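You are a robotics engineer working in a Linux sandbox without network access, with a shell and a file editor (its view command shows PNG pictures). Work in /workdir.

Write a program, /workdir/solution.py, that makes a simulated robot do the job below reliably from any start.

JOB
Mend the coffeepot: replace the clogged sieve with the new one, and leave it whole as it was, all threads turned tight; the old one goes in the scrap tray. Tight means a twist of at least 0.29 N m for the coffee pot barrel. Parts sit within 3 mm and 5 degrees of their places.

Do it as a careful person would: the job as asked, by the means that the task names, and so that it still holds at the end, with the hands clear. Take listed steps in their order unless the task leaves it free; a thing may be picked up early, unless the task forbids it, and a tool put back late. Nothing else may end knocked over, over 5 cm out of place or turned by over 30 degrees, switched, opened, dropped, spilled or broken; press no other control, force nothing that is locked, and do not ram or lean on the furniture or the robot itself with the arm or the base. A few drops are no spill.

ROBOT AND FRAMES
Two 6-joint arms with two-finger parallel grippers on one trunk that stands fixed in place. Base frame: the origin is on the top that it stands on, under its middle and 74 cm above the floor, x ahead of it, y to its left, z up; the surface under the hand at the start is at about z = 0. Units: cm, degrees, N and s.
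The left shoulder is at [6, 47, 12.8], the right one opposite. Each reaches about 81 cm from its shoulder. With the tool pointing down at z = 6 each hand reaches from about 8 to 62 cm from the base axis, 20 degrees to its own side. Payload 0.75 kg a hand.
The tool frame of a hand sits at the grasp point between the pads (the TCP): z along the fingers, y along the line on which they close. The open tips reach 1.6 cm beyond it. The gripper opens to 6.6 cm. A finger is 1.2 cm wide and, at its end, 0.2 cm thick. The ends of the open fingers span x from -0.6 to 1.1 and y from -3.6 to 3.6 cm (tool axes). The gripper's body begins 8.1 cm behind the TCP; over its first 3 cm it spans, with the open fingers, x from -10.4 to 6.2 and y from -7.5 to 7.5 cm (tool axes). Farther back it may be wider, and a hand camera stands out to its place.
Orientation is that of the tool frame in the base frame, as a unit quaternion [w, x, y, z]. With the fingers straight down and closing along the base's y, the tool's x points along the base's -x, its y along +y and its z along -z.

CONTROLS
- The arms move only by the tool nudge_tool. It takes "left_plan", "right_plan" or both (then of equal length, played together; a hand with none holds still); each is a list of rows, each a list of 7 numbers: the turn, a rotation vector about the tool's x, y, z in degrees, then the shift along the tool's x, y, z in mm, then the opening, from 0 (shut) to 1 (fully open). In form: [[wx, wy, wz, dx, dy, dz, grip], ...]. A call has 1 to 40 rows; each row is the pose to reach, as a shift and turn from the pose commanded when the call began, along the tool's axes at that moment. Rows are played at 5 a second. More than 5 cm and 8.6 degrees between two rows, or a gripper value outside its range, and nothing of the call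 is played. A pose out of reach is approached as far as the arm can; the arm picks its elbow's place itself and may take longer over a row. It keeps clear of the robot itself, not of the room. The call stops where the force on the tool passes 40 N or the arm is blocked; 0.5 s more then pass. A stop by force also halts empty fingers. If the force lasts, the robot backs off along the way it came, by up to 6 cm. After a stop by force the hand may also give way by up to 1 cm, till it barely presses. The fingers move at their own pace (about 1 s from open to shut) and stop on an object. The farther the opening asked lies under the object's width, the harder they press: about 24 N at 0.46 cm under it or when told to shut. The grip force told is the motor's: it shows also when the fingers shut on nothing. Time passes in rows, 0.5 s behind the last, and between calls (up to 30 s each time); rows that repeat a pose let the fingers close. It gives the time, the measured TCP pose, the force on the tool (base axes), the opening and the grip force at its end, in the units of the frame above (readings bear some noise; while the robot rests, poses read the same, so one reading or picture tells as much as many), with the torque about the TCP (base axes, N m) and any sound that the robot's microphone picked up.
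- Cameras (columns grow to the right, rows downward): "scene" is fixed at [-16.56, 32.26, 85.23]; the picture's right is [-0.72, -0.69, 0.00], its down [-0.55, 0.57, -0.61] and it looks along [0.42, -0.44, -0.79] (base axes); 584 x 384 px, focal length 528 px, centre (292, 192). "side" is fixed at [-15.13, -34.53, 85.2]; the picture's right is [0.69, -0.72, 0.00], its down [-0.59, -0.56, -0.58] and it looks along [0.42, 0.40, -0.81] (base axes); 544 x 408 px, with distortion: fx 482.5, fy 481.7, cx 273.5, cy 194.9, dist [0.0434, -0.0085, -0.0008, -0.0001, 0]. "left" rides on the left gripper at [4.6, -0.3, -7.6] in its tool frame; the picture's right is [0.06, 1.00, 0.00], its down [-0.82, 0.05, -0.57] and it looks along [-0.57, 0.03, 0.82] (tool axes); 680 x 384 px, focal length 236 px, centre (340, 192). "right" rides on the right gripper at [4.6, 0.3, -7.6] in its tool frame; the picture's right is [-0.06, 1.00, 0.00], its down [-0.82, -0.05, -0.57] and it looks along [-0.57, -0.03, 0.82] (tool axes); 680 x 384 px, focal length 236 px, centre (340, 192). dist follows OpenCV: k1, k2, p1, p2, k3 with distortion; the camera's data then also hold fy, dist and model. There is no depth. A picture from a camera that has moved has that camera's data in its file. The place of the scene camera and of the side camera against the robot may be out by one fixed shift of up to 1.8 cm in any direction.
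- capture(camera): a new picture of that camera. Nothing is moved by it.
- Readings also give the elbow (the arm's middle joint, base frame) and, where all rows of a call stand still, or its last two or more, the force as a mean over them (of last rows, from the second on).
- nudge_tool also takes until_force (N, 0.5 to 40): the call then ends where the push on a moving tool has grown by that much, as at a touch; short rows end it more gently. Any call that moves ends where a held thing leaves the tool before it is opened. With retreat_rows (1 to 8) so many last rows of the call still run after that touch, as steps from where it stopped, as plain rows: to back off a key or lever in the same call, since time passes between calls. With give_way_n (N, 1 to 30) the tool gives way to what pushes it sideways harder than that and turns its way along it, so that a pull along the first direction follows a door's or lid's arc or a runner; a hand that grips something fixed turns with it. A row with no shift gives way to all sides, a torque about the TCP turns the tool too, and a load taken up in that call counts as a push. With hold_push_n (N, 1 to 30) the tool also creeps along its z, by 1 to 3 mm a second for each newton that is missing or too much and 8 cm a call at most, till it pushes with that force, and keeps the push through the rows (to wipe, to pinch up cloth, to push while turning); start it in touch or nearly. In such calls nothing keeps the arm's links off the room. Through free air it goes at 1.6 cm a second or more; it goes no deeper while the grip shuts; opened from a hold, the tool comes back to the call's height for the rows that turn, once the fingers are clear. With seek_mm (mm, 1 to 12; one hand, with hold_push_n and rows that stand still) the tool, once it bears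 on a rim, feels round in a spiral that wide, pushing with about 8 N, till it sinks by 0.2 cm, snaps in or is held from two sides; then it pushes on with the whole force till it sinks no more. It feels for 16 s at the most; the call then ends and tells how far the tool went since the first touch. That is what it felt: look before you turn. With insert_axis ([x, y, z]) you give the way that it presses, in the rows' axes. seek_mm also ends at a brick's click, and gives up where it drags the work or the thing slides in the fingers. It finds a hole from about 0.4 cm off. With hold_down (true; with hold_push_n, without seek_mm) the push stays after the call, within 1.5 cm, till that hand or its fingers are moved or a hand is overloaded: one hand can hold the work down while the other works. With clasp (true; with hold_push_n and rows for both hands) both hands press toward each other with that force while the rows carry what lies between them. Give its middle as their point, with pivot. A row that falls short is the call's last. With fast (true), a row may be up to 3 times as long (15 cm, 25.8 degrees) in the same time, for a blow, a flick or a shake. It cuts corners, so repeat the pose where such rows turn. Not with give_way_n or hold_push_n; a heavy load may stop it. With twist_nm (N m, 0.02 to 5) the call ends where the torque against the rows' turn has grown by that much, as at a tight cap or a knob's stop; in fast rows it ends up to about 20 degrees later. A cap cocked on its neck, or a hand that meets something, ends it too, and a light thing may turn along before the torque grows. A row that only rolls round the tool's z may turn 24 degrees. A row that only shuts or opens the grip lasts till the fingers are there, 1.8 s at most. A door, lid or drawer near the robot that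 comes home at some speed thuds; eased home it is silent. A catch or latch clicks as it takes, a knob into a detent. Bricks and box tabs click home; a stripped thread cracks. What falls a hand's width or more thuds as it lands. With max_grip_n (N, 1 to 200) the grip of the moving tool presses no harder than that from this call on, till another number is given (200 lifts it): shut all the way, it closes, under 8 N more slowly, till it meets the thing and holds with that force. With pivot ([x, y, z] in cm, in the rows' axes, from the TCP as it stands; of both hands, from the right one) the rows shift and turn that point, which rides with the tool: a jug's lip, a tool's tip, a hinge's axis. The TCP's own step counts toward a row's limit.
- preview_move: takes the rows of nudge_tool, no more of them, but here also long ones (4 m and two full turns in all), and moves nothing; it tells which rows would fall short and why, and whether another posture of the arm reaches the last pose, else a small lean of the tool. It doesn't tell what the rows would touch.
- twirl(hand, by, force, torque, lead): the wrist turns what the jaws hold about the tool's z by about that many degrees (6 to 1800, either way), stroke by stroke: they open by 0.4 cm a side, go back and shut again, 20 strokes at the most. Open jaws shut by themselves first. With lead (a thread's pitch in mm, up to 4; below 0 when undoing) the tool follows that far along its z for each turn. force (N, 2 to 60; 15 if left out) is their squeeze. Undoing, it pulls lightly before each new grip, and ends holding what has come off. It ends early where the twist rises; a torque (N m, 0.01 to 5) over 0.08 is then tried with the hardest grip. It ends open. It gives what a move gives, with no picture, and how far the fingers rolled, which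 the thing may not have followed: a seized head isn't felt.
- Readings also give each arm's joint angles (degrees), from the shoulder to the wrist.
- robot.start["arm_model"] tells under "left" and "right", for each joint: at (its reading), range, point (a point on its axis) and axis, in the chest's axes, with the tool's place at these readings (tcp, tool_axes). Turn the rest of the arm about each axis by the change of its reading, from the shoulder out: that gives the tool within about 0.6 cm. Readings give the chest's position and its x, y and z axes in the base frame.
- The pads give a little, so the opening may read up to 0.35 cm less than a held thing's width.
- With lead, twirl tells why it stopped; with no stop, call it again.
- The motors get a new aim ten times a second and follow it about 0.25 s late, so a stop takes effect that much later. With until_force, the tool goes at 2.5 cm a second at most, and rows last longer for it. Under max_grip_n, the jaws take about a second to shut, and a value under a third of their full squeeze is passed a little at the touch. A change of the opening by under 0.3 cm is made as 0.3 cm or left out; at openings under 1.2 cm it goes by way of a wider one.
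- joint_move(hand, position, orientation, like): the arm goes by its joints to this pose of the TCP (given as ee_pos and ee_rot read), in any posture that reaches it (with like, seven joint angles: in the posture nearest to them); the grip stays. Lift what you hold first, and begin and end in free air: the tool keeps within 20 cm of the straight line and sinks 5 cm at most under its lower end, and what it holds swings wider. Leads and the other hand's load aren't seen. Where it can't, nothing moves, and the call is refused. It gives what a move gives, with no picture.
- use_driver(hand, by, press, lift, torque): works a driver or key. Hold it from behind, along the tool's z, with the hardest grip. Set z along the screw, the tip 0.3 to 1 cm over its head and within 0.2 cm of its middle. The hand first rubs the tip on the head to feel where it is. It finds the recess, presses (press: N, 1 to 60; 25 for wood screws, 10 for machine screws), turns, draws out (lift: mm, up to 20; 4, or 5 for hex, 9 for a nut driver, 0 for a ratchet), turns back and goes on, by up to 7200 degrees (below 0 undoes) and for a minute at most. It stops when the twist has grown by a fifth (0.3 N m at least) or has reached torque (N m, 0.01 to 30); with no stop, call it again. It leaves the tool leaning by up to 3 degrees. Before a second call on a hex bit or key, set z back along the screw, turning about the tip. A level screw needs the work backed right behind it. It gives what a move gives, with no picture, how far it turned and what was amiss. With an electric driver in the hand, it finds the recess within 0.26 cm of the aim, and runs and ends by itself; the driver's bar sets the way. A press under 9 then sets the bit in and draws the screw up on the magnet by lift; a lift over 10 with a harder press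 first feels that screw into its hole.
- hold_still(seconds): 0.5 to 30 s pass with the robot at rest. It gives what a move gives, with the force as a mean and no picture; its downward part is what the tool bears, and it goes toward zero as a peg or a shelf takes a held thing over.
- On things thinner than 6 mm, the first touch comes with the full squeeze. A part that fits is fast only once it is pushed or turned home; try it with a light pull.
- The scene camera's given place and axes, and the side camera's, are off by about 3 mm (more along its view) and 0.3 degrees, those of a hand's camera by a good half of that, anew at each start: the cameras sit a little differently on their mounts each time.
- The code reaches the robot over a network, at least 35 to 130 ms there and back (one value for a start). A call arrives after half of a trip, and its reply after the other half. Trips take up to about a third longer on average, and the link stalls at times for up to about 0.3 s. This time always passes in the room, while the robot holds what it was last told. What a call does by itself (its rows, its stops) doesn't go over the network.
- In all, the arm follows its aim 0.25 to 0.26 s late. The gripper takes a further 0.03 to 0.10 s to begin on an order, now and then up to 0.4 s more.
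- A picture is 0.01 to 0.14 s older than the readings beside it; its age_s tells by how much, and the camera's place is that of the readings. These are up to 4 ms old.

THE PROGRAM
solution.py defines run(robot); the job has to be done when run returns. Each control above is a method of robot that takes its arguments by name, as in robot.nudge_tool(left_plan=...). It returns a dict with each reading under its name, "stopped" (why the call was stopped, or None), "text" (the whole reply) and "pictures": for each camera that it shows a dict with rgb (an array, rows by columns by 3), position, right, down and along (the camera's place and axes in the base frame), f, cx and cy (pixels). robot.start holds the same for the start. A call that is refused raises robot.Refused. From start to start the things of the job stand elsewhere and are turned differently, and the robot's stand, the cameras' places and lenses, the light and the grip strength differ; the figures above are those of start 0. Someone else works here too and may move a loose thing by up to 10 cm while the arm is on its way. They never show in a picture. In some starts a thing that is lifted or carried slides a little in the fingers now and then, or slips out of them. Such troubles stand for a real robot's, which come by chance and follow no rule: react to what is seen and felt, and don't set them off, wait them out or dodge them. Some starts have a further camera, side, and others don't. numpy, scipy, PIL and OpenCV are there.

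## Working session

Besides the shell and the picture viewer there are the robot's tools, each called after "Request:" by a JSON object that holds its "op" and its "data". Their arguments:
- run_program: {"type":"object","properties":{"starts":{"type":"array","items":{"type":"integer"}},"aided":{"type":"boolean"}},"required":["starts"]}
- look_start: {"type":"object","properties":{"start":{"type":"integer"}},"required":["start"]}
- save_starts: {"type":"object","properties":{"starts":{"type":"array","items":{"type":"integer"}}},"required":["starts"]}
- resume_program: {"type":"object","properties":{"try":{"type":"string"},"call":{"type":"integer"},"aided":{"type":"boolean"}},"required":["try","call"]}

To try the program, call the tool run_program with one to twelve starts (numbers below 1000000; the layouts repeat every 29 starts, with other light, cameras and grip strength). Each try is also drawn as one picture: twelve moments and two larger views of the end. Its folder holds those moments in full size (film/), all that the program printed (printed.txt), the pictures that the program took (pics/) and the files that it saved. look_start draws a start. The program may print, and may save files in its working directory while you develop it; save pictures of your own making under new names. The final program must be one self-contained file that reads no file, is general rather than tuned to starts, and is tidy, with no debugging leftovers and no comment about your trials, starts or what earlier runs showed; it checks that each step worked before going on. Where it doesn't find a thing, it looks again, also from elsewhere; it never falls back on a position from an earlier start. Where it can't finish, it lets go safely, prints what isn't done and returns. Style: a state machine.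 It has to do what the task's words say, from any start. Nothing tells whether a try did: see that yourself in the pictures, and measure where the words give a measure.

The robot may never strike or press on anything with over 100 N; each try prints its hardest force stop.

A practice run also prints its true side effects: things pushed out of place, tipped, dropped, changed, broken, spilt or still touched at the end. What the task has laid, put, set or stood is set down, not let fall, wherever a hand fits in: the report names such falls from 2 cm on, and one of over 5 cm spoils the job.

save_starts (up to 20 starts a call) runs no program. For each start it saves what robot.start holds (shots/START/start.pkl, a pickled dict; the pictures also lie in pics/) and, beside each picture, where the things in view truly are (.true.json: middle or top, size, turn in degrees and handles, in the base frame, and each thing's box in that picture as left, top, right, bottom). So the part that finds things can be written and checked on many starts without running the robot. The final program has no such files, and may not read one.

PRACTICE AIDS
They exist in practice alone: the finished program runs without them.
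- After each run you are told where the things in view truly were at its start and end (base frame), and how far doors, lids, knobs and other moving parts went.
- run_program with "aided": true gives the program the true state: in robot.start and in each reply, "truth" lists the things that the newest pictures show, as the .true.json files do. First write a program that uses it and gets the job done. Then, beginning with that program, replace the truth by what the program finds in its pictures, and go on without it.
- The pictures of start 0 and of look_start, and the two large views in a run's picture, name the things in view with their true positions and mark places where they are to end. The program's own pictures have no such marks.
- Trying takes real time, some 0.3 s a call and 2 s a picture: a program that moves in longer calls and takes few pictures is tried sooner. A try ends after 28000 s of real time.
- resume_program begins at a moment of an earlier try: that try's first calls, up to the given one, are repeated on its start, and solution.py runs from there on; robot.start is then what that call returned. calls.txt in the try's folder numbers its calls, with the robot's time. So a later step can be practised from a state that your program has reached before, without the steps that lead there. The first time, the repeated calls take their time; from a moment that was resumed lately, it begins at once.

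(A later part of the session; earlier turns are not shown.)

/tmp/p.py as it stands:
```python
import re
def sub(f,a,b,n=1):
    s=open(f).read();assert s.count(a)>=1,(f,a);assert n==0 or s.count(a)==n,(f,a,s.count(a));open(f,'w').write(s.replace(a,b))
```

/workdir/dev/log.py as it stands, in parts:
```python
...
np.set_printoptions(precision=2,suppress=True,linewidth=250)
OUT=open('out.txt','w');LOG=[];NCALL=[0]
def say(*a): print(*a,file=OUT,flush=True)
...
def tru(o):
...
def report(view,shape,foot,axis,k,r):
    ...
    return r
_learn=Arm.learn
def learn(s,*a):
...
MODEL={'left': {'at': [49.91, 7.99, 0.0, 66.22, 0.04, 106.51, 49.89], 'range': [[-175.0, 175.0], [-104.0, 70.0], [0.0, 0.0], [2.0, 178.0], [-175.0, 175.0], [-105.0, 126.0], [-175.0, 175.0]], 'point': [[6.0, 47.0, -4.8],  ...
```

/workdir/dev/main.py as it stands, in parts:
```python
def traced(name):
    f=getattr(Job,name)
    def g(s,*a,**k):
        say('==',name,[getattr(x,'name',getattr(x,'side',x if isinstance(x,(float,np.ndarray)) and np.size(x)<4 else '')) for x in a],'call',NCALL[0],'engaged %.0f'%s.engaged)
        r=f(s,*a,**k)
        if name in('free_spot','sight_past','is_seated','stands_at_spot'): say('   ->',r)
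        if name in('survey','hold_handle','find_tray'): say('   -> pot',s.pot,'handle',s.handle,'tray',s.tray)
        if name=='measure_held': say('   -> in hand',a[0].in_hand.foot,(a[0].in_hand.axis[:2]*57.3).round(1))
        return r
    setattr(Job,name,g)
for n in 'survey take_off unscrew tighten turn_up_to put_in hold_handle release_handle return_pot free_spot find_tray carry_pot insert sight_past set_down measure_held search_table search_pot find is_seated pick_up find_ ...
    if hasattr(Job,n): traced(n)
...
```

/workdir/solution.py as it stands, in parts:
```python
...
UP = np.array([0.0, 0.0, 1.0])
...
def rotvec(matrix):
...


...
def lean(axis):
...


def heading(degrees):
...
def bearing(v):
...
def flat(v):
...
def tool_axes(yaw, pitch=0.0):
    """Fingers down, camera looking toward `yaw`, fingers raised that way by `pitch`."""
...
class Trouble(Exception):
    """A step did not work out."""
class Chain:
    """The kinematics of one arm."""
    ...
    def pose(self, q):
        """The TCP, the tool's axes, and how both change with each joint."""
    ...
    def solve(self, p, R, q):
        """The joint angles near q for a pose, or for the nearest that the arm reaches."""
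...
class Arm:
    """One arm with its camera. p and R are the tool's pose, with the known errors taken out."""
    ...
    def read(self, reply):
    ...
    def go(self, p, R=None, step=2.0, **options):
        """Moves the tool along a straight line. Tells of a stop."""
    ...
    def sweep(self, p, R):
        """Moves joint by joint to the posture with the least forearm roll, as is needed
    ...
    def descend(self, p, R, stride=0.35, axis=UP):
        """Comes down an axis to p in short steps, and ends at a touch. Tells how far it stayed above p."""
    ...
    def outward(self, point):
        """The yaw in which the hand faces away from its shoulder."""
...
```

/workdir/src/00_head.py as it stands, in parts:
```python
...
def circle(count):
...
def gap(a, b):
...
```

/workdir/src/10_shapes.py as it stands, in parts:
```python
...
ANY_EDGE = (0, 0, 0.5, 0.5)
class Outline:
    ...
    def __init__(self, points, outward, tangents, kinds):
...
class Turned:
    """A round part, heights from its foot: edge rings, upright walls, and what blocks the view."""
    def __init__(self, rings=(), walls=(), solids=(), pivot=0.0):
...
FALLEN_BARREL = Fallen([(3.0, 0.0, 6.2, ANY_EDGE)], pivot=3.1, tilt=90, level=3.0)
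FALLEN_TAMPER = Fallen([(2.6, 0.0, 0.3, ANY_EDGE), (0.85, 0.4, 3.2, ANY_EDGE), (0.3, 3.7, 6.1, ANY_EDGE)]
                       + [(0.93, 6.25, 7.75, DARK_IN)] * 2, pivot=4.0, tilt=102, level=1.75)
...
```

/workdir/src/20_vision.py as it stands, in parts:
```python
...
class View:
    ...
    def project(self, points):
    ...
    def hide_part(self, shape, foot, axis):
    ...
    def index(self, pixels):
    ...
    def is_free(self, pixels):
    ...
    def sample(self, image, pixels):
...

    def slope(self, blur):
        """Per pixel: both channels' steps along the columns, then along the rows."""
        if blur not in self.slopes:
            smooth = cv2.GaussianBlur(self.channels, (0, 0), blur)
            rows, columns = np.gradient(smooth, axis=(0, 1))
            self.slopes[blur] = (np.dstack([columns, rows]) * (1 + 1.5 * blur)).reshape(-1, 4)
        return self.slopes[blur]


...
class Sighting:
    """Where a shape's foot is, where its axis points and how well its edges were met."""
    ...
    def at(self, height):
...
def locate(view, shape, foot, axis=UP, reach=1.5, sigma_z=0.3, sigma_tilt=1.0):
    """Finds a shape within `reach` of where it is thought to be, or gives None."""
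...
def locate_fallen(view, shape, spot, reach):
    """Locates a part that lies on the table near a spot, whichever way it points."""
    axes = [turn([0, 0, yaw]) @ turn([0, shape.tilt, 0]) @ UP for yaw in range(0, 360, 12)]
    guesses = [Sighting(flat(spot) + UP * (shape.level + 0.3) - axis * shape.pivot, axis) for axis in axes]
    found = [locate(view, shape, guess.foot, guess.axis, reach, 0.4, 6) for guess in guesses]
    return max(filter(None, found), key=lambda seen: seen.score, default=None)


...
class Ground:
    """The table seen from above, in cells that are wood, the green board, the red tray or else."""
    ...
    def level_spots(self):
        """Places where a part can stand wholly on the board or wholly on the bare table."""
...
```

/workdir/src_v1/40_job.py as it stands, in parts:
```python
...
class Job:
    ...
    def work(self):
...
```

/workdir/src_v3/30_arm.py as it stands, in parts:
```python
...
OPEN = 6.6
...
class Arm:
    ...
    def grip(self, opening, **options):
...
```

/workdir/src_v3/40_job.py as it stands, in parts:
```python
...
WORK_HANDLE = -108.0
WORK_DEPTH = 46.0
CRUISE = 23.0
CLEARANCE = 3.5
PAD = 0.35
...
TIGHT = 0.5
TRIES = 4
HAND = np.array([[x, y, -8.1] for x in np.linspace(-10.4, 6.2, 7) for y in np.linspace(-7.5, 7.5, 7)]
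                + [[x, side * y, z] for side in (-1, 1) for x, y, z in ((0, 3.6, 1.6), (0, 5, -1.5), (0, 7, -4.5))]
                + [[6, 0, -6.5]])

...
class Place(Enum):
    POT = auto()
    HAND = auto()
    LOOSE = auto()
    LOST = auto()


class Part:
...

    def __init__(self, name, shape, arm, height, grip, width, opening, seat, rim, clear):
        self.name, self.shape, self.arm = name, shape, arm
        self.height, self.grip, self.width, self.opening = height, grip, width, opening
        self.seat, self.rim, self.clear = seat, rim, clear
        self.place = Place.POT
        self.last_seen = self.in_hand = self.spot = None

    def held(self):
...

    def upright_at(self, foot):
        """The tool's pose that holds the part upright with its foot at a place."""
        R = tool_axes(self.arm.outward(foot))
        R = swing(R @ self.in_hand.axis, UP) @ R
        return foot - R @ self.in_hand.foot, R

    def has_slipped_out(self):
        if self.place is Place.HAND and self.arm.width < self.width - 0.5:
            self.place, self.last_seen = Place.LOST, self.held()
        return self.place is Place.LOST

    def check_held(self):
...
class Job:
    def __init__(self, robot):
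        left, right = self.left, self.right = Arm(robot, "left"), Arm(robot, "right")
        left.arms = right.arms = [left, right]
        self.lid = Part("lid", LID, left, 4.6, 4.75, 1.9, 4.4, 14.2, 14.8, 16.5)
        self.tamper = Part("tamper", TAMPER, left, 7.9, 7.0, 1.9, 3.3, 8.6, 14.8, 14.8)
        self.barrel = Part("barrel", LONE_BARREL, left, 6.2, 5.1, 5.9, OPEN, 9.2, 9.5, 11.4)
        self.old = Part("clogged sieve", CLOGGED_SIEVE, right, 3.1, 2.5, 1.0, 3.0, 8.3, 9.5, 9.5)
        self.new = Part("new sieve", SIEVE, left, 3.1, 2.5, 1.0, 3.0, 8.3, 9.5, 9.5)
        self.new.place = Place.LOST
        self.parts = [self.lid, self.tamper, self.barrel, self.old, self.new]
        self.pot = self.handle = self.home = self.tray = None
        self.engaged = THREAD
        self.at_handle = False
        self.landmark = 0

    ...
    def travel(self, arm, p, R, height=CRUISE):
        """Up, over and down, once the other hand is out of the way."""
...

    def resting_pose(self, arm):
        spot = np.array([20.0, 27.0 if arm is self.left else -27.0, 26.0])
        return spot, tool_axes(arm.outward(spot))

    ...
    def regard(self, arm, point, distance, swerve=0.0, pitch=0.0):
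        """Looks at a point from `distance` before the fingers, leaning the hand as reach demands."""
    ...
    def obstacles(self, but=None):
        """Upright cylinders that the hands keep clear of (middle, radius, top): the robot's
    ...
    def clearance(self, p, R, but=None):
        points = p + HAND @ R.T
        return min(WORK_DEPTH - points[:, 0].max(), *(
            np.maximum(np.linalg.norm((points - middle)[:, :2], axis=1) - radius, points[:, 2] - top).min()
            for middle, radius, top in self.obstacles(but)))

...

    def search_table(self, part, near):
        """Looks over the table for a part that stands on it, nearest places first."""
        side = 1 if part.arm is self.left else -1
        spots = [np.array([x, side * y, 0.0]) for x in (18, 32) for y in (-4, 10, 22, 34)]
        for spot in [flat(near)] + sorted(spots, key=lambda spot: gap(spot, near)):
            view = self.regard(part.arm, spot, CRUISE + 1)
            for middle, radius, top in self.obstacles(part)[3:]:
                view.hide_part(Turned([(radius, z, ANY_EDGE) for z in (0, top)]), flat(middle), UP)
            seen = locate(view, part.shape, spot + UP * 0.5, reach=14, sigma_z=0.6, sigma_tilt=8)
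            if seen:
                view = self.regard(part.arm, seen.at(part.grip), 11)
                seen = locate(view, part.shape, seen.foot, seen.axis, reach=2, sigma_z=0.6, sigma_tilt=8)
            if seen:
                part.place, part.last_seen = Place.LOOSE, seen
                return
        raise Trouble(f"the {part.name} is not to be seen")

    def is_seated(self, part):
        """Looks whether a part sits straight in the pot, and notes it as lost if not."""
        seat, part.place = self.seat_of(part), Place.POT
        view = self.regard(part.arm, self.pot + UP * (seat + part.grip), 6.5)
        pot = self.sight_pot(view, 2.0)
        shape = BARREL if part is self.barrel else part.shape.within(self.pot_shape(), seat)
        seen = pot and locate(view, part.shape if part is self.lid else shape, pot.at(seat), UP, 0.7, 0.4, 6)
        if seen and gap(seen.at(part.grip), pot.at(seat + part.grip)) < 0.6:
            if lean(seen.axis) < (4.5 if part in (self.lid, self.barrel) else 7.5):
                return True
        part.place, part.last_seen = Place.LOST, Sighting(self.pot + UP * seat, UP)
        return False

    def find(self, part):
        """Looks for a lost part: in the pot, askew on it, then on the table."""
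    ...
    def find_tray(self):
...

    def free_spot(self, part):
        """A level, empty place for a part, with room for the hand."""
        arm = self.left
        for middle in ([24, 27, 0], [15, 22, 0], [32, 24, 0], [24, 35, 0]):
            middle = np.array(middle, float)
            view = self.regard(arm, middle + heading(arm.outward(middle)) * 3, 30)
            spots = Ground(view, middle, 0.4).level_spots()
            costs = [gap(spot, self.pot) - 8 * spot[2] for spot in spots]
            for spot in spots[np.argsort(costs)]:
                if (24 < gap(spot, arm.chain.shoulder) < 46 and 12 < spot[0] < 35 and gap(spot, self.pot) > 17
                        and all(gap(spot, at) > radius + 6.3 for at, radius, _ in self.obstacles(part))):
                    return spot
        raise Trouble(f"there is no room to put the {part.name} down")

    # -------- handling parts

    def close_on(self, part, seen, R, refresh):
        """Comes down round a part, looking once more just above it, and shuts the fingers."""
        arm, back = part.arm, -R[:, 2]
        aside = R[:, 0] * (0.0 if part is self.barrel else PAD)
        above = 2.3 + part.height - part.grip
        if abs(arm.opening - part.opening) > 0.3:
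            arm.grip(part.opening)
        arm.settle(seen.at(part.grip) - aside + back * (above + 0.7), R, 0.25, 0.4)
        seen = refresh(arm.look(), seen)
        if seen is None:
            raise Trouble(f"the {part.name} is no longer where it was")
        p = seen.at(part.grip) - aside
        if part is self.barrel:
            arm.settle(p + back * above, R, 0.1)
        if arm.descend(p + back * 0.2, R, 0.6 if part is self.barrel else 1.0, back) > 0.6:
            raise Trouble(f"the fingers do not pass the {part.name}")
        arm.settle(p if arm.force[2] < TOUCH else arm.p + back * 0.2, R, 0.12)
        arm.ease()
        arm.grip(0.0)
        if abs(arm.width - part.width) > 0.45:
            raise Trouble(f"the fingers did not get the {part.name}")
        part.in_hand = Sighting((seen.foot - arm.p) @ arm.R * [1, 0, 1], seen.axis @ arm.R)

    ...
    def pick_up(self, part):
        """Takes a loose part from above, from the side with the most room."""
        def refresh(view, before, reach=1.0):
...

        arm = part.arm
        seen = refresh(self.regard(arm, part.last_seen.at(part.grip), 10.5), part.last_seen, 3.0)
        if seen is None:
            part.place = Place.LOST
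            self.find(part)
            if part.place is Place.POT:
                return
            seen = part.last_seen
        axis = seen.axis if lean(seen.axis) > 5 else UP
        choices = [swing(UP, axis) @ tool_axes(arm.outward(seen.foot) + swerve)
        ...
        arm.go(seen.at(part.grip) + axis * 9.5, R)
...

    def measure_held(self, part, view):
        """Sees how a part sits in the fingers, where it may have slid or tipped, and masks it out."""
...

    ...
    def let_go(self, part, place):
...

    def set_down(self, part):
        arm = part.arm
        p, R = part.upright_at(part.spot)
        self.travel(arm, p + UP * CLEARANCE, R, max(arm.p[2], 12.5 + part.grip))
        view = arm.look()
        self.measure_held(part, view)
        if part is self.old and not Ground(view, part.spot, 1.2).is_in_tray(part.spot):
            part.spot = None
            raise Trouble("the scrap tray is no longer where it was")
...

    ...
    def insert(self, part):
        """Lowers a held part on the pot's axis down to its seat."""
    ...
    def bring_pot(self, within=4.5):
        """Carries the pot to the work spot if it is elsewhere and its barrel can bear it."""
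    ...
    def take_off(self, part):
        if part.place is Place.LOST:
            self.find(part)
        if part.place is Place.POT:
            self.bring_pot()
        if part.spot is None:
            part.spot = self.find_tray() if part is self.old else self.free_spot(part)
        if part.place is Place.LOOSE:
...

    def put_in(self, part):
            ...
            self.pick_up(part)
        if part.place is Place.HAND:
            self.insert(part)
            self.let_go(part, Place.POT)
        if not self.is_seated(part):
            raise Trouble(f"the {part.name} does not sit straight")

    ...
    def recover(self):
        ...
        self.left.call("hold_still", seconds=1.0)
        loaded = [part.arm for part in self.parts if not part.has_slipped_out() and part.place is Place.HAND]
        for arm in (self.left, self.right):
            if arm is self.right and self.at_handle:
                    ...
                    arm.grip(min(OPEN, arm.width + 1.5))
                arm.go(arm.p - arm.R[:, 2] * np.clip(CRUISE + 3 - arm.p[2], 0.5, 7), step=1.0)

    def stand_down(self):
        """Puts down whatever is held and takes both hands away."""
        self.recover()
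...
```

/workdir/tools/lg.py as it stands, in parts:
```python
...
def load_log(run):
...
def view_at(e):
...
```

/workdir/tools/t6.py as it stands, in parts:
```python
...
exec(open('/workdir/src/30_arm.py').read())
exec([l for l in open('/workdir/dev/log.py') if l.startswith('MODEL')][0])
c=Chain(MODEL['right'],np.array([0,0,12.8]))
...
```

View /tmp/a.png

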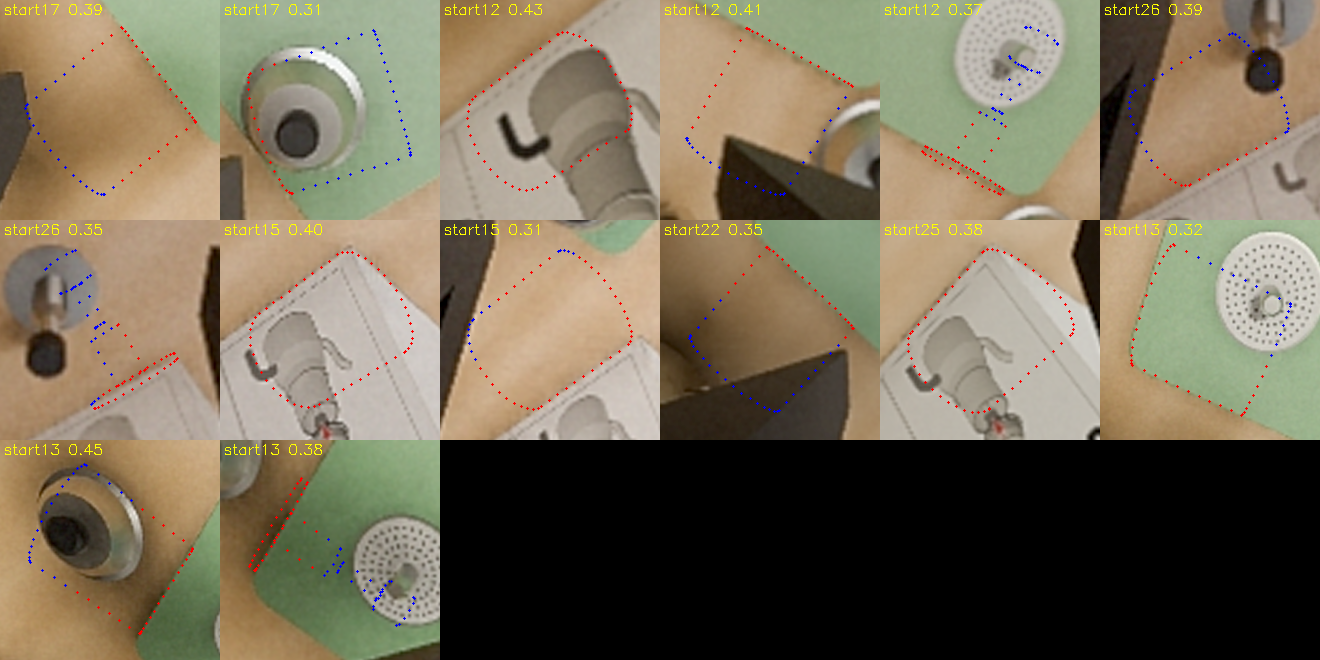

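```bash
cd /workdir; cat > tools/t14.py <<'E'
from lg import *
for run,ns in (('045_start33',[293,296,299,302,305,308,346,349,352,355,358,361]),('038_start27',[347,350,356,415]),('041_start33',[303,306]),('042_start33',[318,345,348,354,360,384])):
  L=load_log(run)
  for n in ns:
    e=L[n];v=view_at(e)
    for name,shape in(('barrel',FALLEN_BARREL),('tamper',FALLEN_TAMPER)):
        t=[t for t in e['truth'] or [] if name in t['name'] and t['tilt']>50]
        if not t: continue
        c=np.array(t[0]['centre'])
        if not v.is_free(v.project(c)[None])[0] or gap(c,e['p'])>14: continue
        s=locate_fallen(v,shape,c,1.5)
        if not s: print(run,n,name,None);continue
        u=v.project(np.array([s.at(h) for h in np.linspace(.5,2*shape.pivot-.5,10)]))
        g=v.sample(v.channels,u[None])[0]
        G=Ground(v,c,shape.level);w=v.sample(v.channels,v.project(G.cells))
        print(run,n,name,'%.2f'%s.score,(s.at(shape.pivot)-c),'grey',g[:,1],'wood %.2f'%np.median(w[G.wood][:,1]),'green %.2f'%np.median(w[G.green][:,1]) if G.green.any() else '','all %.2f'%np.median(v.channels[...,1][v.free>0]))
E
./py tools/t14.py
```

```text
045_start33 293 barrel 0.57 [ 0.41  0.02 -0.22] grey [-0.01 -0.03 -0.04 -0.05 -0.04 -0.05 -0.04 -0.03 -0.03 -0.04] wood -0.33 green -0.44 all -0.25
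045_start33 296 barrel 0.59 [ 0.35  0.05 -0.27] grey [-0.04 -0.03 -0.03 -0.03 -0.03 -0.04 -0.04 -0.04 -0.03 -0.03] wood -0.33 green -0.57 all -0.26
045_start33 299 barrel 0.71 [ 0.32  0.14 -0.27] grey [-0.02 -0.03 -0.03 -0.03 -0.04 -0.04 -0.05 -0.05 -0.05 -0.05] wood -0.35 green -0.31 all -0.31
045_start33 302 barrel 0.61 [ 0.29 -0.02 -0.35] grey [-0.05 -0.06 -0.08 -0.1  -0.14 -0.13 -0.12 -0.11 -0.1  -0.1 ] wood -0.39 green -0.42 all -0.36
045_start33 305 barrel 0.53 [ 0.3   0.02 -0.28] grey [-0.27 -0.27 -0.27 -0.24 -0.25 -0.24 -0.25 -0.29 -0.32 -0.32] wood -0.23 green -0.67 all -0.25
045_start33 308 barrel 0.76 [ 0.29  0.15 -0.29] grey [-0.07 -0.05 -0.04 -0.04 -0.04 -0.04 -0.08 -0.12 -0.13 -0.16] wood -0.36 green -0.56 all -0.37
045_start33 346 tamper 0.47 [0.51 0.04 0.09] grey [-0.04 -0.05 -0.04 -0.03 -0.25 -0.06 -0.05 -0.07 -0.08 -0.08] wood -0.51 green -0.36 all -0.37
045_start33 349 tamper 0.40 [ 0.52  0.09 -0.5 ] grey [-0.05 -0.05 -0.04 -0.04 -0.35 -0.04 -0.05 -0.04 -0.08 -0.08] wood -0.55 green -0.38 all -0.44
045_start33 352 tamper 0.50 [ 0.78  0.15 -1.03] grey [-0.11 -0.14 -0.29 -0.26 -0.29 -0.05 -0.05 -0.05 -0.13 -0.09] wood -0.41 green -0.32 all -0.38
045_start33 355 tamper 0.40 [ 0.44  0.09 -0.01] grey [-0.09 -0.08 -0.07 -0.07 -0.25 -0.07 -0.07 -0.06 -0.08 -0.08] wood -0.61 green -0.34 all -0.52
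045_start33 358 tamper 0.47 [ 0.36  0.12 -0.04] grey [-0.32 -0.25 -0.23 -0.21 -0.36 -0.19 -0.17 -0.11 -0.1  -0.09] wood -0.54 green -0.43 all -0.47
045_start33 361 tamper 0.55 [ 0.43  0.11 -0.27] grey [-0.9  -0.02 -0.04 -0.04 -0.05 -0.08 -0.09 -0.09 -0.11 -0.08] wood -0.48 green -0.33 all -0.47
038_start27 347 barrel 0.55 [ 0.24  0.78 -0.66] grey [-0.32 -0.18 -0.11 -0.03 -0.01 -0.01 -0.01 -0.01 -0.07 -0.17] wood -0.23 green -0.44 all -0.24
038_start27 350 barrel 0.49 [ 0.16  0.77 -0.78] grey [-0.14 -0.04 -0.01 -0.   -0.   -0.02 -0.07 -0.13 -0.23 -0.38] wood -0.24 green -0.44 all -0.24
038_start27 356 barrel 0.67 [ 0.34  0.98 -0.31] grey [-0.06 -0.05 -0.03 -0.04 -0.04 -0.06 -0.07 -0.05 -0.04 -0.02] wood -0.27 green -0.27 all -0.24
038_start27 415 barrel 0.50 [0.18 0.69 0.44] grey [-0.   -0.   -0.   -0.   -0.   -0.   -0.   -0.01 -0.01 -0.01] wood -0.24 green -0.43 all -0.25
041_start33 303 barrel 0.59 [ 0.35 -0.06 -0.25] grey [-0.04 -0.06 -0.07 -0.07 -0.07 -0.06 -0.07 -0.05 -0.07 -0.07] wood -0.25 green -0.46 all -0.26
041_start33 306 barrel 0.64 [ 0.43 -0.03 -0.32] grey [-0.05 -0.04 -0.04 -0.04 -0.04 -0.05 -0.05 -0.05 -0.03 -0.03] wood -0.36 green -0.39 all -0.23
042_start33 318 barrel 0.68 [ 0.39  0.03 -0.14] grey [-0.29 -0.22 -0.05 -0.06 -0.07 -0.08 -0.08 -0.07 -0.06 -0.06] wood -0.52 green -0.36 all -0.33
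042_start33 345 barrel 0.41 [ 0.59  0.17 -0.65] grey [-0.24 -0.17 -0.06 -0.06 -0.05 -0.05 -0.05 -0.04 -0.06 -0.05] wood -0.47 green -0.47 all -0.31
042_start33 348 barrel 0.37 [ 0.71  0.2  -0.97] grey [-0.04 -0.04 -0.05 -0.04 -0.04 -0.05 -0.04 -0.05 -0.04 -0.05] wood -0.42 green -0.38 all -0.28
042_start33 354 barrel 0.46 [ 0.41  0.13 -0.27] grey [-0.   -0.01 -0.02 -0.02 -0.02 -0.03 -0.03 -0.04 -0.05 -0.18] wood -0.31 green -0.34 all -0.31
042_start33 360 tamper 0.26 [ 1.52 -1.   -0.11] grey [-0.11 -0.07 -0.08 -0.06 -0.05 -0.05 -0.05 -0.05 -0.05 -0.05] wood -0.50 green -0.33 all -0.30
042_start33 384 barrel 0.37 [ 0.43  0.02 -0.23] grey [-0.04 -0.04 -0.05 -0.05 -0.04 -0.05 -0.04 -0.04 -0.04 -0.05] wood -0.43 green -0.39 all -0.30
```

```bash
cd /workdir; cat > /tmp/e2.py <<'E'
import sys;sys.path.insert(0,'/tmp')
from p import sub
S='/workdir/src/10_shapes.py';V='/workdir/src/20_vision.py';J='/workdir/src/40_job.py'
sub(V,'''    def slope(self, blur):''','''    def is_grey(self, points):
        """Whether most of the points show greyer than the table and the board."""
        greyness = self.sample(self.channels, self.project(points[None]))[..., 1]
        return np.median(greyness) > np.median(self.channels[self.free > 0, 1]) + 0.08

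    def slope(self, blur):''')
sub(V,'''    found = [locate(view, shape, guess.foot, guess.axis, reach, 0.4, 6) for guess in guesses]
    return max(filter(None, found), key=lambda seen: seen.score, default=None)''',
'''    found = [seen for guess in guesses if (seen := locate(view, shape, guess.foot, guess.axis, reach, 0.4, 6))
             and view.is_grey(seen.at(np.linspace(0.5, 2 * shape.pivot - 0.5, 9)[:, None]))]
    return max(found, key=lambda seen: seen.score, default=None)''')

sub(J,'''WORK_DEPTH = 46.0
''','''WORK_DEPTH = 39.0
''')
sub(J,'''TRIES = 4
''','''SIDEWAYS = 70.0
TRIES = 6
''')
sub(J,'''                + [[6, 0, -6.5]])''','''                + [[6, 0, -6.5]] + [point * 5 - UP * back for point in circle(8) for back in (14, 20)])''')
sub(J,'''    HAND = auto()
    LOOSE = auto()
''','''    HAND = auto()
    LOOSE = auto()
    FALLEN = auto()
    ACROSS = auto()
''')
sub(J,'''    def __init__(self, name, shape, arm, height, grip, width, opening, seat, rim, clear):
        self.name, self.shape, self.arm = name, shape, arm
''','''    def __init__(self, name, shape, arm, height, grip, width, opening, seat, rim, clear, fallen=None):
        self.name, self.shape, self.fallen, self.arm = name, shape, fallen, arm
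''')
sub(J,'''        self.last_seen = self.in_hand = self.spot = None
''','''        self.last_seen = self.in_hand = self.spot = self.swerve = None
''')
sub(J,'''    def upright_at(self, foot):
        """The tool's pose that holds the part upright with its foot at a place."""
        R = tool_axes(self.arm.outward(foot))
''','''    def is_held(self):
        return self.place in (Place.HAND, Place.ACROSS)

    def upright_at(self, foot, swerve=0.0):
        """The tool's pose that holds the part upright with its foot at a place."""
        R = tool_axes(self.arm.outward(foot) + swerve)
''')
sub(J,'''        if self.place is Place.HAND and self.arm.width < self.width - 0.5:''','''        if self.is_held() and self.arm.width < self.width - 0.5:''')
sub(J,'''8.6, 14.8, 14.8)''','''8.6, 14.8, 14.8, FALLEN_TAMPER)''')
sub(J,'''9.2, 9.5, 11.4)''','''9.2, 9.5, 11.4, FALLEN_BARREL)''')
sub(J,'''    def resting_pose(self, arm):''','''    def straighten(self, arm):
        """Lifts a hand that came from the side, and points it down again."""
        arm.go(flat(arm.p) + UP * CRUISE)
        arm.sweep(arm.p, tool_axes(arm.outward(arm.p)))

    def resting_pose(self, arm):''')
sub(J,'''        points = p + HAND @ R.T
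        return min(WORK_DEPTH - points[:, 0].max(), *(''','''        """The room between a hand and the obstacles or the sloping leaflet behind the work."""
        points = p + HAND @ R.T
        return min(WORK_DEPTH - (points[:, 0] - 0.6 * points[:, 2]).max(), *(''')
a=open(J).read();i=a.index('    def search_table(');j=a.index('    def is_seated(')
a=a[:i]+'''    def scan(self, part, spot):
        """What looks like a part, standing or fallen, in a wide view of a spot and again from nearby."""
        view = self.regard(part.arm, spot, CRUISE + 1)
        for middle, radius, top in self.obstacles(part)[3:]:
            view.hide_part(Turned([(radius, z, ANY_EDGE) for z in (0, top)]), flat(middle), UP)
        for shape in filter(None, (part.shape, part.fallen)):
            if shape is part.fallen:
                seen = locate_fallen(view, shape, spot, 14)
            else:
                seen = locate(view, shape, spot + UP * 0.5, reach=14, sigma_z=0.6, sigma_tilt=8)
            if seen and seen.at(part.grip)[0] < WORK_DEPTH + 2:
                close = self.regard(part.arm, seen.at(part.grip), 11)
                if seen := locate(close, shape, seen.foot, seen.axis, reach=2, sigma_z=0.6, sigma_tilt=8):
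                    yield seen

    def search_table(self, part, near):
        """Looks over the table, nearest places first, till a part shows clearly; else takes its best likeness."""
        side, found = 1 if part.arm is self.left else -1, []
        spots = [np.array([x, side * y, 0.0]) for x in (16, 25, 34) for y in (-3, 6, 15, 24, 33)]
        for seen in (seen for spot in [flat(near)] + sorted(spots, key=lambda spot: gap(spot, near))
                     for seen in self.scan(part, spot)):
            found.append(seen)
            if seen.score > 0.45:
                break
        if not found:
            raise Trouble(f"the {part.name} is not to be seen")
        part.last_seen = max(found, key=lambda seen: seen.score)
        part.place = Place.FALLEN if lean(part.last_seen.axis) > 60 else Place.LOOSE

'''+a[j:]
i=a.index('    def free_spot(');j=a.index('    # -------- handling parts')
a=a[:i]+'''    def free_spots(self, part):
        """Level, empty places for a part, with room for the hand above them."""
        arm = self.left
        for middle in ([24, 27, 0], [15, 22, 0], [32, 24, 0], [24, 35, 0]):
            middle = np.array(middle, float)
            view = self.regard(arm, middle + heading(arm.outward(middle)) * 3, 30)
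            spots = Ground(view, middle, 0.4).level_spots()
            costs = [gap(spot, self.pot) - 8 * spot[2] for spot in spots]
            for spot in spots[np.argsort(costs)]:
                if (24 < gap(spot, arm.chain.shoulder) < 46 and 12 < spot[0] < 35 and gap(spot, self.pot) > 17
                        and all(gap(spot, at) > radius + 6.3 for at, radius, _ in self.obstacles(part))):
                    yield spot
        raise Trouble(f"there is no room to put the {part.name} down")

    def side_spot(self, part):
        """A free place for a part, and the swerve with which the hand gets to it from the side."""
        for spot in self.free_spots(part):
            for swerve in (90, -90, 70, -70, 110, -110):
                R = tool_axes(part.arm.outward(spot) + swerve, SIDEWAYS)
                if all(self.clearance(spot + UP * part.grip - R[:, 2] * back, R, part) > 1.5 for back in (0, 5)):
                    return spot, swerve

'''+a[j:]
open(J,'w').write(a)
sub(J,'''self.find_tray() if part is self.old else self.free_spot(part)''','''self.find_tray() if part is self.old else next(self.free_spots(part))''')
sub(J,'''        aside = R[:, 0] * (0.0 if part is self.barrel else PAD)
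        above = 2.3 + part.height - part.grip
''','''        aside = R[:, 0] * (0.0 if part is self.barrel else PAD)
        above = 2.3 + part.height - part.grip
        if part.place is Place.FALLEN:
            aside, above = aside - back * max(0.0, 1.85 - part.width / 2), 2.3 + 0.4 * part.width
''')
sub(J,'''        arm = part.arm
        seen = refresh(self.regard(arm, part.last_seen.at(part.grip), 10.5), part.last_seen, 3.0)
        if seen is None:
            part.place = Place.LOST
            self.find(part)
            if part.place is Place.POT:
                return
            seen = part.last_seen
''','''        arm = part.arm
        seen = refresh(self.regard(arm, part.last_seen.at(part.grip), 10.5), part.last_seen, 3.0)
        if seen is None:
            part.place = Place.LOST
            raise Trouble(f"the {part.name} is no longer where it was")
''')
sub(J,'''    def measure_held(self, part, view):''','''    def lift_fallen(self, part):
        """Takes a part that lies on its side across the fingers, the hand leaning from its top end."""
        def refresh(view, before):
            return locate(view, part.fallen, before.foot, before.axis, 1.2, 0.3, 6)

        def lying_grasp(seen):
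            return seen.at(part.grip), tool_axes(bearing(seen.axis), SIDEWAYS - part.fallen.tilt)

        arm, ends = part.arm, [part.last_seen]
        part.spot, part.swerve = self.side_spot(part)
        if part is self.barrel:
            ends.append(Sighting(part.last_seen.at(part.height), -part.last_seen.axis))
        seen = max(ends, key=lambda end: min(2.0, self.clearance(*lying_grasp(end), part))
                   + end.axis @ heading(arm.outward(end.foot)))
        p, R = lying_grasp(seen)
        self.travel(arm, flat(p) + UP * CRUISE, tool_axes(bearing(seen.axis)))
        arm.go(p - R[:, 2] * 9, R)
        self.close_on(part, seen, R, refresh)
        part.place = Place.ACROSS
        arm.go(arm.p + UP * 4, step=0.6)

    def stand_up(self, part):
        """Sets a part that is held across the fingers on its foot."""
        arm = part.arm
        p, R = part.upright_at(part.spot, part.swerve)
        self.straighten(arm)
        part.check_held()
        arm.sweep(flat(p) + UP * CRUISE, R)
        part.check_held()
        arm.go(p + UP * CLEARANCE, R)
        self.lower(part, p, R)
        self.straighten(arm)

    def retrieve(self, part):
        """Finds a part if it is lost, and stands it up if it has fallen over."""
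        if part.place is Place.LOST:
            self.find(part)
        if part.place is Place.FALLEN:
            self.lift_fallen(part)
        if part.place is Place.ACROSS:
            self.stand_up(part)

    def measure_held(self, part, view):''')
sub(J,'''        p, R = part.upright_at(part.spot)
        arm.go(p + UP * 1.2, R, 0.6)
        arm.descend(p - UP * 1.2, R)
        self.let_go(part, Place.LOOSE)
        part.last_seen = Sighting(flat(part.last_seen.foot) + UP * part.spot[2], UP)
''','''        self.lower(part, *part.upright_at(part.spot))
''')
sub(J,'''    def set_down(self, part):''','''    def lower(self, part, p, R):
        """Lets a held part down on its spot till it bears, and lets go."""
        part.arm.go(p + UP * 1.2, R, 0.6)
        part.arm.descend(p - UP * 1.2, R)
        self.let_go(part, Place.LOOSE)
        part.last_seen = Sighting(flat(part.last_seen.foot) + UP * part.spot[2], UP)

    def set_down(self, part):''')
sub(J,'''        if part.place is Place.LOST:
            self.find(part)
        if part.place is Place.POT:
            self.bring_pot()''','''        self.retrieve(part)
        if part.place is Place.POT:
            self.bring_pot()''')
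sub(J,'''        if part.place is Place.LOST:
            self.find(part)
        if part.place is Place.LOOSE:
            self.bring_pot()''','''        self.retrieve(part)
        if part.place is Place.LOOSE:
            self.bring_pot()''')
sub(J,'''        loaded = [part.arm for part in self.parts if not part.has_slipped_out() and part.place is Place.HAND]
''','''        loaded = [part.arm for part in self.parts if not part.has_slipped_out() and part.is_held()]
        for part in self.parts:
            if part.place is Place.FALLEN:
                part.place = Place.LOST
''')
sub(J,'''                arm.go(arm.p - arm.R[:, 2] * np.clip(CRUISE + 3 - arm.p[2], 0.5, 7), step=1.0)
''','''                arm.go(arm.p - arm.R[:, 2] * np.clip(CRUISE + 3 - arm.p[2], 0.5, 7), step=1.0)
                if lean(-arm.R[:, 2]) > SIDEWAYS - 10:
                    self.straighten(arm)
''')
sub(J,'''            if part.place is Place.HAND:
                if part.spot is None:
                    part.spot = self.free_spot(part)
                self.set_down(part)
''','''            if part.place is Place.ACROSS:
                self.stand_up(part)
            if part.place is Place.HAND:
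                if part.spot is None:
                    part.spot = next(self.free_spots(part))
                self.set_down(part)
''')
M='/workdir/dev/main.py'
sub(M,"if name in('free_spot',","if name in('side_spot',")
sub(M,"free_spot find_tray","side_spot lift_fallen find_tray")
sub('/workdir/dev/log.py','''_learn=Arm.learn''','''_fallen=locate_fallen
def locate_fallen(view,shape,spot,reach):
    QUIET[0]=1;r=_fallen(view,shape,spot,reach);QUIET[0]=0
    return report(view,shape,spot,UP,dict(reach=reach),r)
_learn=Arm.learn''')
E
python3 /tmp/e2.py; ./mk log main; cat rs; cat > tools/t15.py <<'E'
import sys,types
import numpy as np
exec(open('/workdir/solution.py').read().split('def traced')[0].replace("OUT=open('out.txt','w')","OUT=sys.stdout"))
ch=Chain(MODEL['left'],np.array([0,0,12.8]))
for spot in ([14,20,0],[24,22,0],[33,18,0],[30,36,0],[22,28,0]):
    spot=np.array(spot,float);out=bearing(spot-ch.shoulder);row=[]
    for sw in (70,90,110,-70,-90,-110):
        r=[]
        for z in (23,5):
            R=tool_axes(out+sw,70);p=spot+UP*z
            q0=ch.solve(spot+UP*23,tool_axes(out),ch.rest)
            qs=[ch.solve(p,R,np.r_[q0[:3],0,b,0]) for b in (60,-60)]
            q=min(qs,key=lambda q:abs(q[3]));h,A,_=ch.pose(q)
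            r.append('%4.0f%4.0f%5.0f%s'%(*q[3:],'!' if np.linalg.norm(h-p)>.1 or np.linalg.norm(rotvec(R@A.T))>.5 else ' '))
        print(spot[:2],sw,*r,q[:3].round())
E
./py tools/t15.py
```

```text
#!/usr/bin/env python3
# rs RUN CALL: writes dev/state.py, so that "./mk log main state" resumes with the job's state at that call
import sys,pickle,base64
S=pickle.load(open(f'/workdir/runs/{sys.argv[1]}/states.pkl','rb'))
if len(sys.argv)<3: print({n:s[0] for n,s in S.items()});sys.exit()
n=int(sys.argv[2]);open('/workdir/dev/state.py','w').write(f"RESUME.append(({n},{S[n][0]!r},base64.b64decode({base64.b64encode(S[n][1])!r})))\n");print(S[n][0])
[14. 20.] 70  -63  97  122   -65  79  156  [113.  19. 136.]
[14. 20.] 90  -56 109  127   -51  89  154  [107.  25. 123.]
[14. 20.] 110  -48 120  133   -40  99  155  [101.  31. 111.]
[14. 20.] -70   63  97 -122    65  79 -157  [ 34.  19. 136.]
[14. 20.] -90   56 109 -127    51  89 -154  [ 40.  25. 123.]
[14. 20.] -110   48 120 -133    40  99 -155  [ 46.  31. 112.]
[24. 22.] 70  -65  94  120   -67  79  154  [ 90.  21. 132.]
[24. 22.] 90  -57 108  125   -53  90  151  [ 86.  28. 118.]
[24. 22.] 110  -50 120  130   -42 100  152  [ 80.  34. 106.]
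[24. 22.] -70   65  94 -120    67  79 -154  [ 18.  21. 132.]
[24. 22.] -90   57 108 -125    53  90 -151  [ 23.  28. 118.]
[24. 22.] -110   50 120 -130    42 100 -152  [ 29.  34. 106.]
[33. 18.] 70  -69  89  114   -72  78  143  [ 75.  29. 114.]
[33. 18.] 90  -62 106  117   -58  92  141  [72. 37. 98.]
[33. 18.] 110  -57 122  119   -48 107  141  [68. 45. 82.]
[33. 18.] -70   69  89 -115    72  78 -143  [ 19.  29. 115.]
[33. 18.] -90   62 106 -117    58  92 -141  [22. 37. 99.]
[33. 18.] -110   57 122 -119    48 107 -141  [26. 45. 82.]
[30. 36.] 70  -62  99  123   -63  80  158  [ 66.  18. 139.]
[30. 36.] 90  -55 110  129   -50  88  156  [ 60.  24. 127.]
[30. 36.] 110  -46 120  135   -39  98  157  [ 53.  29. 115.]
[30. 36.] -70   62  99 -123    63  79 -158  [-17.  18. 139.]
[30. 36.] -90   55 110 -129    50  88 -156  [-11.  24. 127.]
[30. 36.] -110   46 120 -135    39  98 -157  [ -4.  29. 115.]
[22. 28.] 70  -61 101  124   -61  80  160  [ 94.  17. 141.]
[22. 28.] 90  -53 111  130   -49  88  158  [ 87.  22. 129.]
[22. 28.] 110  -45 121  136   -38  97  158  [ 79.  27. 119.]
[22. 28.] -70   61 101 -124    61  80 -160  [  6.  17. 141.]
[22. 28.] -90   53 111 -130    49  88 -158  [ 13.  22. 129.]
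[22. 28.] -110   45 121 -137    38  97 -159  [ 20.  27. 119.]
```

```bash
cd /workdir; cat > /tmp/e3.py <<'E'
import sys;sys.path.insert(0,'/tmp')
from p import sub
J='/workdir/src/40_job.py'
sub(J,'''    def straighten(self, arm):
        """Lifts a hand that came from the side, and points it down again."""
        arm.go(flat(arm.p) + UP * CRUISE)
        arm.sweep(arm.p, tool_axes(arm.outward(arm.p)))''','''    def straighten(self, arm, spot):
        """Lifts a leaning hand, and points it straight down over a spot."""
        arm.go(flat(arm.p) + UP * CRUISE)
        arm.sweep(flat(spot) + UP * CRUISE, tool_axes(arm.outward(spot)))''')
sub(J,'''        self.straighten(arm)
        part.check_held()
        arm.sweep''','''        self.straighten(arm, part.spot)
        part.check_held()
        arm.sweep''')
sub(J,'''        self.lower(part, p, R)
        self.straighten(arm)''','''        self.lower(part, p, R)
        self.straighten(arm, part.spot)''')
sub(J,'''                    self.straighten(arm)''','''                    self.straighten(arm, arm.p)''')
E
python3 /tmp/e3.py; cat > dev/e14.py <<'E'
LAY={'barrel':([24,13],-100,6.2),'tamper':([14,17],-130,6.5)}
_put=Job.put_in
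def experiment(s,part):
    arm=s.left
    if part.name in LAY:
        spot,yaw,z=LAY.pop(part.name)
        s.pick_up(part)
        p=np.array([*spot,0.])
        arm.go(flat(arm.p)+UP*22);arm.go(p+UP*22,tool_axes(yaw));arm.go(p+UP*20,tool_axes(yaw,72));arm.go(p+UP*z,tool_axes(yaw,72))
        arm.grip(OPEN);part.place=Place.LOST;part.last_seen=part.held()
        arm.go(flat(arm.p)+UP*20);arm.go(p+UP*22,tool_axes(yaw))
        say('LAID',tru(arm.robot.capture(camera='scene')))
    return _put(s,part)
Job.put_in=experiment
E
sed -i "s/'barrel':(\[24,13\],-100,6.2)/'barrel':([30,37],-100,6.2)/" dev/e14.py; ./rs 040_start33 302; ./mk log main state e14
```

```text
BARREL_ON
```

Request:
{"op": "resume_program", "data": {"try": "040_start33", "call": 302, "aided": true}}

```text
start 33: the program ran to its end; ended at 2280 s after 845 calls; force stops 0; side effects: none; picture: runs/046_start33/film.png
truly, at the start (base frame, cm): coffee pot jug middle [18.8, 1.0, 4.8], turned -93.0 degrees; new sieve middle [30.6, 21.8, 2.2], turned -131.0 degrees; coffee pot lid middle [18.8, 1.3, 16.5], turned -93.0 degrees; coffee pot barrel middle [18.8, 1.3, 11.7], turned -93.0 degrees; pasado scrap top [18.9, -19.0, 0.4], turned -94.0 degrees; scrap tray middle [18.9, -19.0, 0.9], turned -94.0 degrees; coffee pot leaflet middle [49.4, 10.7, 13.3], turned -92.0 degrees; coffee pot board middle [22.0, 29.7, 0.4], turned -82.0 degrees
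truly, at the end (base frame, cm): coffee pot jug middle [22.8, 1.9, 4.8], turned -107.0 degrees; new sieve middle [22.8, 2.2, 9.9], turned -76.0 degrees; coffee tamper middle [12.5, 15.8, 4.0], turned -106.0 degrees; coffee pot lid middle [21.3, 24.9, 3.1], turned -83.0 degrees; coffee pot barrel middle [26.2, 33.0, 3.9], turned -122.0 degrees; clogged sieve middle [19.0, -18.8, 2.0], turned -103.0 degrees; pasado scrap top [18.9, -19.0, 0.4], turned -94.0 degrees; coffee pot board middle [22.0, 29.7, 0.4], turned -82.0 degrees; scrap tray middle [18.9, -19.0, 0.9], turned -94.0 degrees; coffee pot leaflet middle [49.5, 10.7, 13.3], turned -92.0 degrees; blue school t-shirt middle [45.0, 47.4, 3.2], its own corners (two of the hem, then the upper outer ends) [[37.1, 47.0, 0.1], [44.3, 47.8, 0.1], [49.9, 37.6, 0.1], [39.5, 55.1, 0.1]], the middle of its top edge [53.4, 45.2, 0.5], 20% lying open
```

```bash
cd /workdir; grep -E "^(####|!!!! [A-Z]|==|   ->|LAID|While|Not)" runs/046_start33/out.txt | cut -c1-200 | head -90
```

```text
#### STATE BARREL_ON call 302
== pick_up ['barrel'] call 302 engaged 0
LAID jug[22.3,1.7,4.8] y-97 t0 new[22.4,1.8,9.9] y176 t0 tam[12.5,15.8,4.0] y-106 t0 lid[21.3,25.0,3.1] y-83 t0 bar[38.4,32.6,3.0] y-30 t90 old[19.0,-18.8,2.0] y-103 t0
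== put_in ['barrel'] call 331 engaged 0
== find ['barrel'] call 331 engaged 0
== search_table ['barrel', array([29.16, 32.  ,  4.86])] call 331 engaged 0
== lift_fallen ['barrel'] call 338 engaged 0
== side_spot ['barrel'] call 338 engaged 0
   -> (array([26. , 33.4,  0.8]), -70)
== stand_up ['barrel'] call 368 engaged 0
== pick_up ['barrel'] call 383 engaged 0
== insert ['barrel'] call 401 engaged 0
== sight_past ['barrel'] call 401 engaged 0
== measure_held ['barrel', ''] call 405 engaged 0
   -> in hand [-0.11  0.05  5.11] [ 0.1 -0.3]
== measure_held ['barrel', ''] call 408 engaged 0
   -> in hand [ 0.04 -0.03  4.96] [0.4 0.3]
   -> [22.81  1.86  9.36]
== is_seated ['barrel'] call 420 engaged 0
   -> True
#### STATE TIGHTEN call 423
== tighten [] call 423 engaged 0
== hold_handle [] call 423 engaged 0
   -> pot [22.21  3.43  0.  ] handle -98.0 tray [ 18.8 -18.8   0. ]
== turn_up_to [0.3] call 452 engaged 141
== turn_up_to [0.3] call 465 engaged 291
== turn_up_to [0.5] call 480 engaged 532
== unscrew [array([22.71,  2.08, 13.59])] call 503 engaged 720
#### STATE BARREL_ON call 525
== put_in ['barrel'] call 525 engaged 0
== insert ['barrel'] call 525 engaged 0
== sight_past ['barrel'] call 525 engaged 0
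== measure_held ['barrel', ''] call 528 engaged 0
   -> in hand [-0.1   0.07  4.93] [ 0.2 -0.4]
== measure_held ['barrel', ''] call 531 engaged 0
   -> in hand [ 0.04 -0.    4.8 ] [0.5 0.1]
   -> [22.79  1.98  9.41]
== is_seated ['barrel'] call 540 engaged 0
   -> True
#### STATE TIGHTEN call 543
== tighten [] call 543 engaged 0
== hold_handle [] call 543 engaged 0
== release_handle [] call 543 engaged 0
   -> pot [22.27  3.45  0.  ] handle -98.0 tray [ 18.8 -18.8   0. ]
== turn_up_to [0.3] call 580 engaged 204
== turn_up_to [0.5] call 594 engaged 647
== unscrew [array([22.66,  2.13, 13.55])] call 618 engaged 720
#### STATE BARREL_ON call 642
== put_in ['barrel'] call 642 engaged 0
== insert ['barrel'] call 642 engaged 0
== sight_past ['barrel'] call 642 engaged 0
== measure_held ['barrel', ''] call 645 engaged 0
   -> in hand [-0.02  0.02  4.95] [ 1.4 -0.2]
== measure_held ['barrel', ''] call 648 engaged 0
   -> in hand [ 0.01 -0.02  4.94] [1.1 0.3]
   -> [22.76  2.1   9.49]
== is_seated ['barrel'] call 662 engaged 0
   -> True
#### STATE TIGHTEN call 665
== tighten [] call 665 engaged 0
== hold_handle [] call 665 engaged 0
== release_handle [] call 665 engaged 0
   -> pot [22.22  3.57  0.  ] handle -98.0 tray [ 18.8 -18.8   0. ]
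== turn_up_to [0.5] call 709 engaged 602
== turn_up_to [0.5] call 734 engaged 1154
== unscrew [array([22.7 ,  2.24, 13.63])] call 741 engaged 720
#### STATE BARREL_ON call 765
== put_in ['barrel'] call 765 engaged 0
== insert ['barrel'] call 765 engaged 0
== sight_past ['barrel'] call 765 engaged 0
== measure_held ['barrel', ''] call 768 engaged 0
   -> in hand [-0.13 -0.04  5.12] [-0.1  0.5]
== measure_held ['barrel', ''] call 771 engaged 0
   -> in hand [-0.1 -0.1  5.1] [-0.3  1.3]
   -> [22.88  2.39  9.59]
== is_seated ['barrel'] call 780 engaged 0
   -> True
#### STATE TIGHTEN call 783
== tighten [] call 783 engaged 0
== hold_handle [] call 783 engaged 0
== release_handle [] call 783 engaged 0
   -> pot [22.33  3.69  0.  ] handle -100.0 tray [ 18.8 -18.8   0. ]
== turn_up_to [0.5] call 826 engaged 523
== turn_up_to [0.5] call 834 engaged 602
== turn_up_to [0.5] call 842 engaged 638
== turn_up_to [0.5] call 866 engaged 1122
== unscrew [array([22.96,  2.59, 13.7 ])] call 873 engaged 720
#### STATE BARREL_ON call 896
== put_in ['barrel'] call 896 engaged 0
== insert ['barrel'] call 896 engaged 0
```

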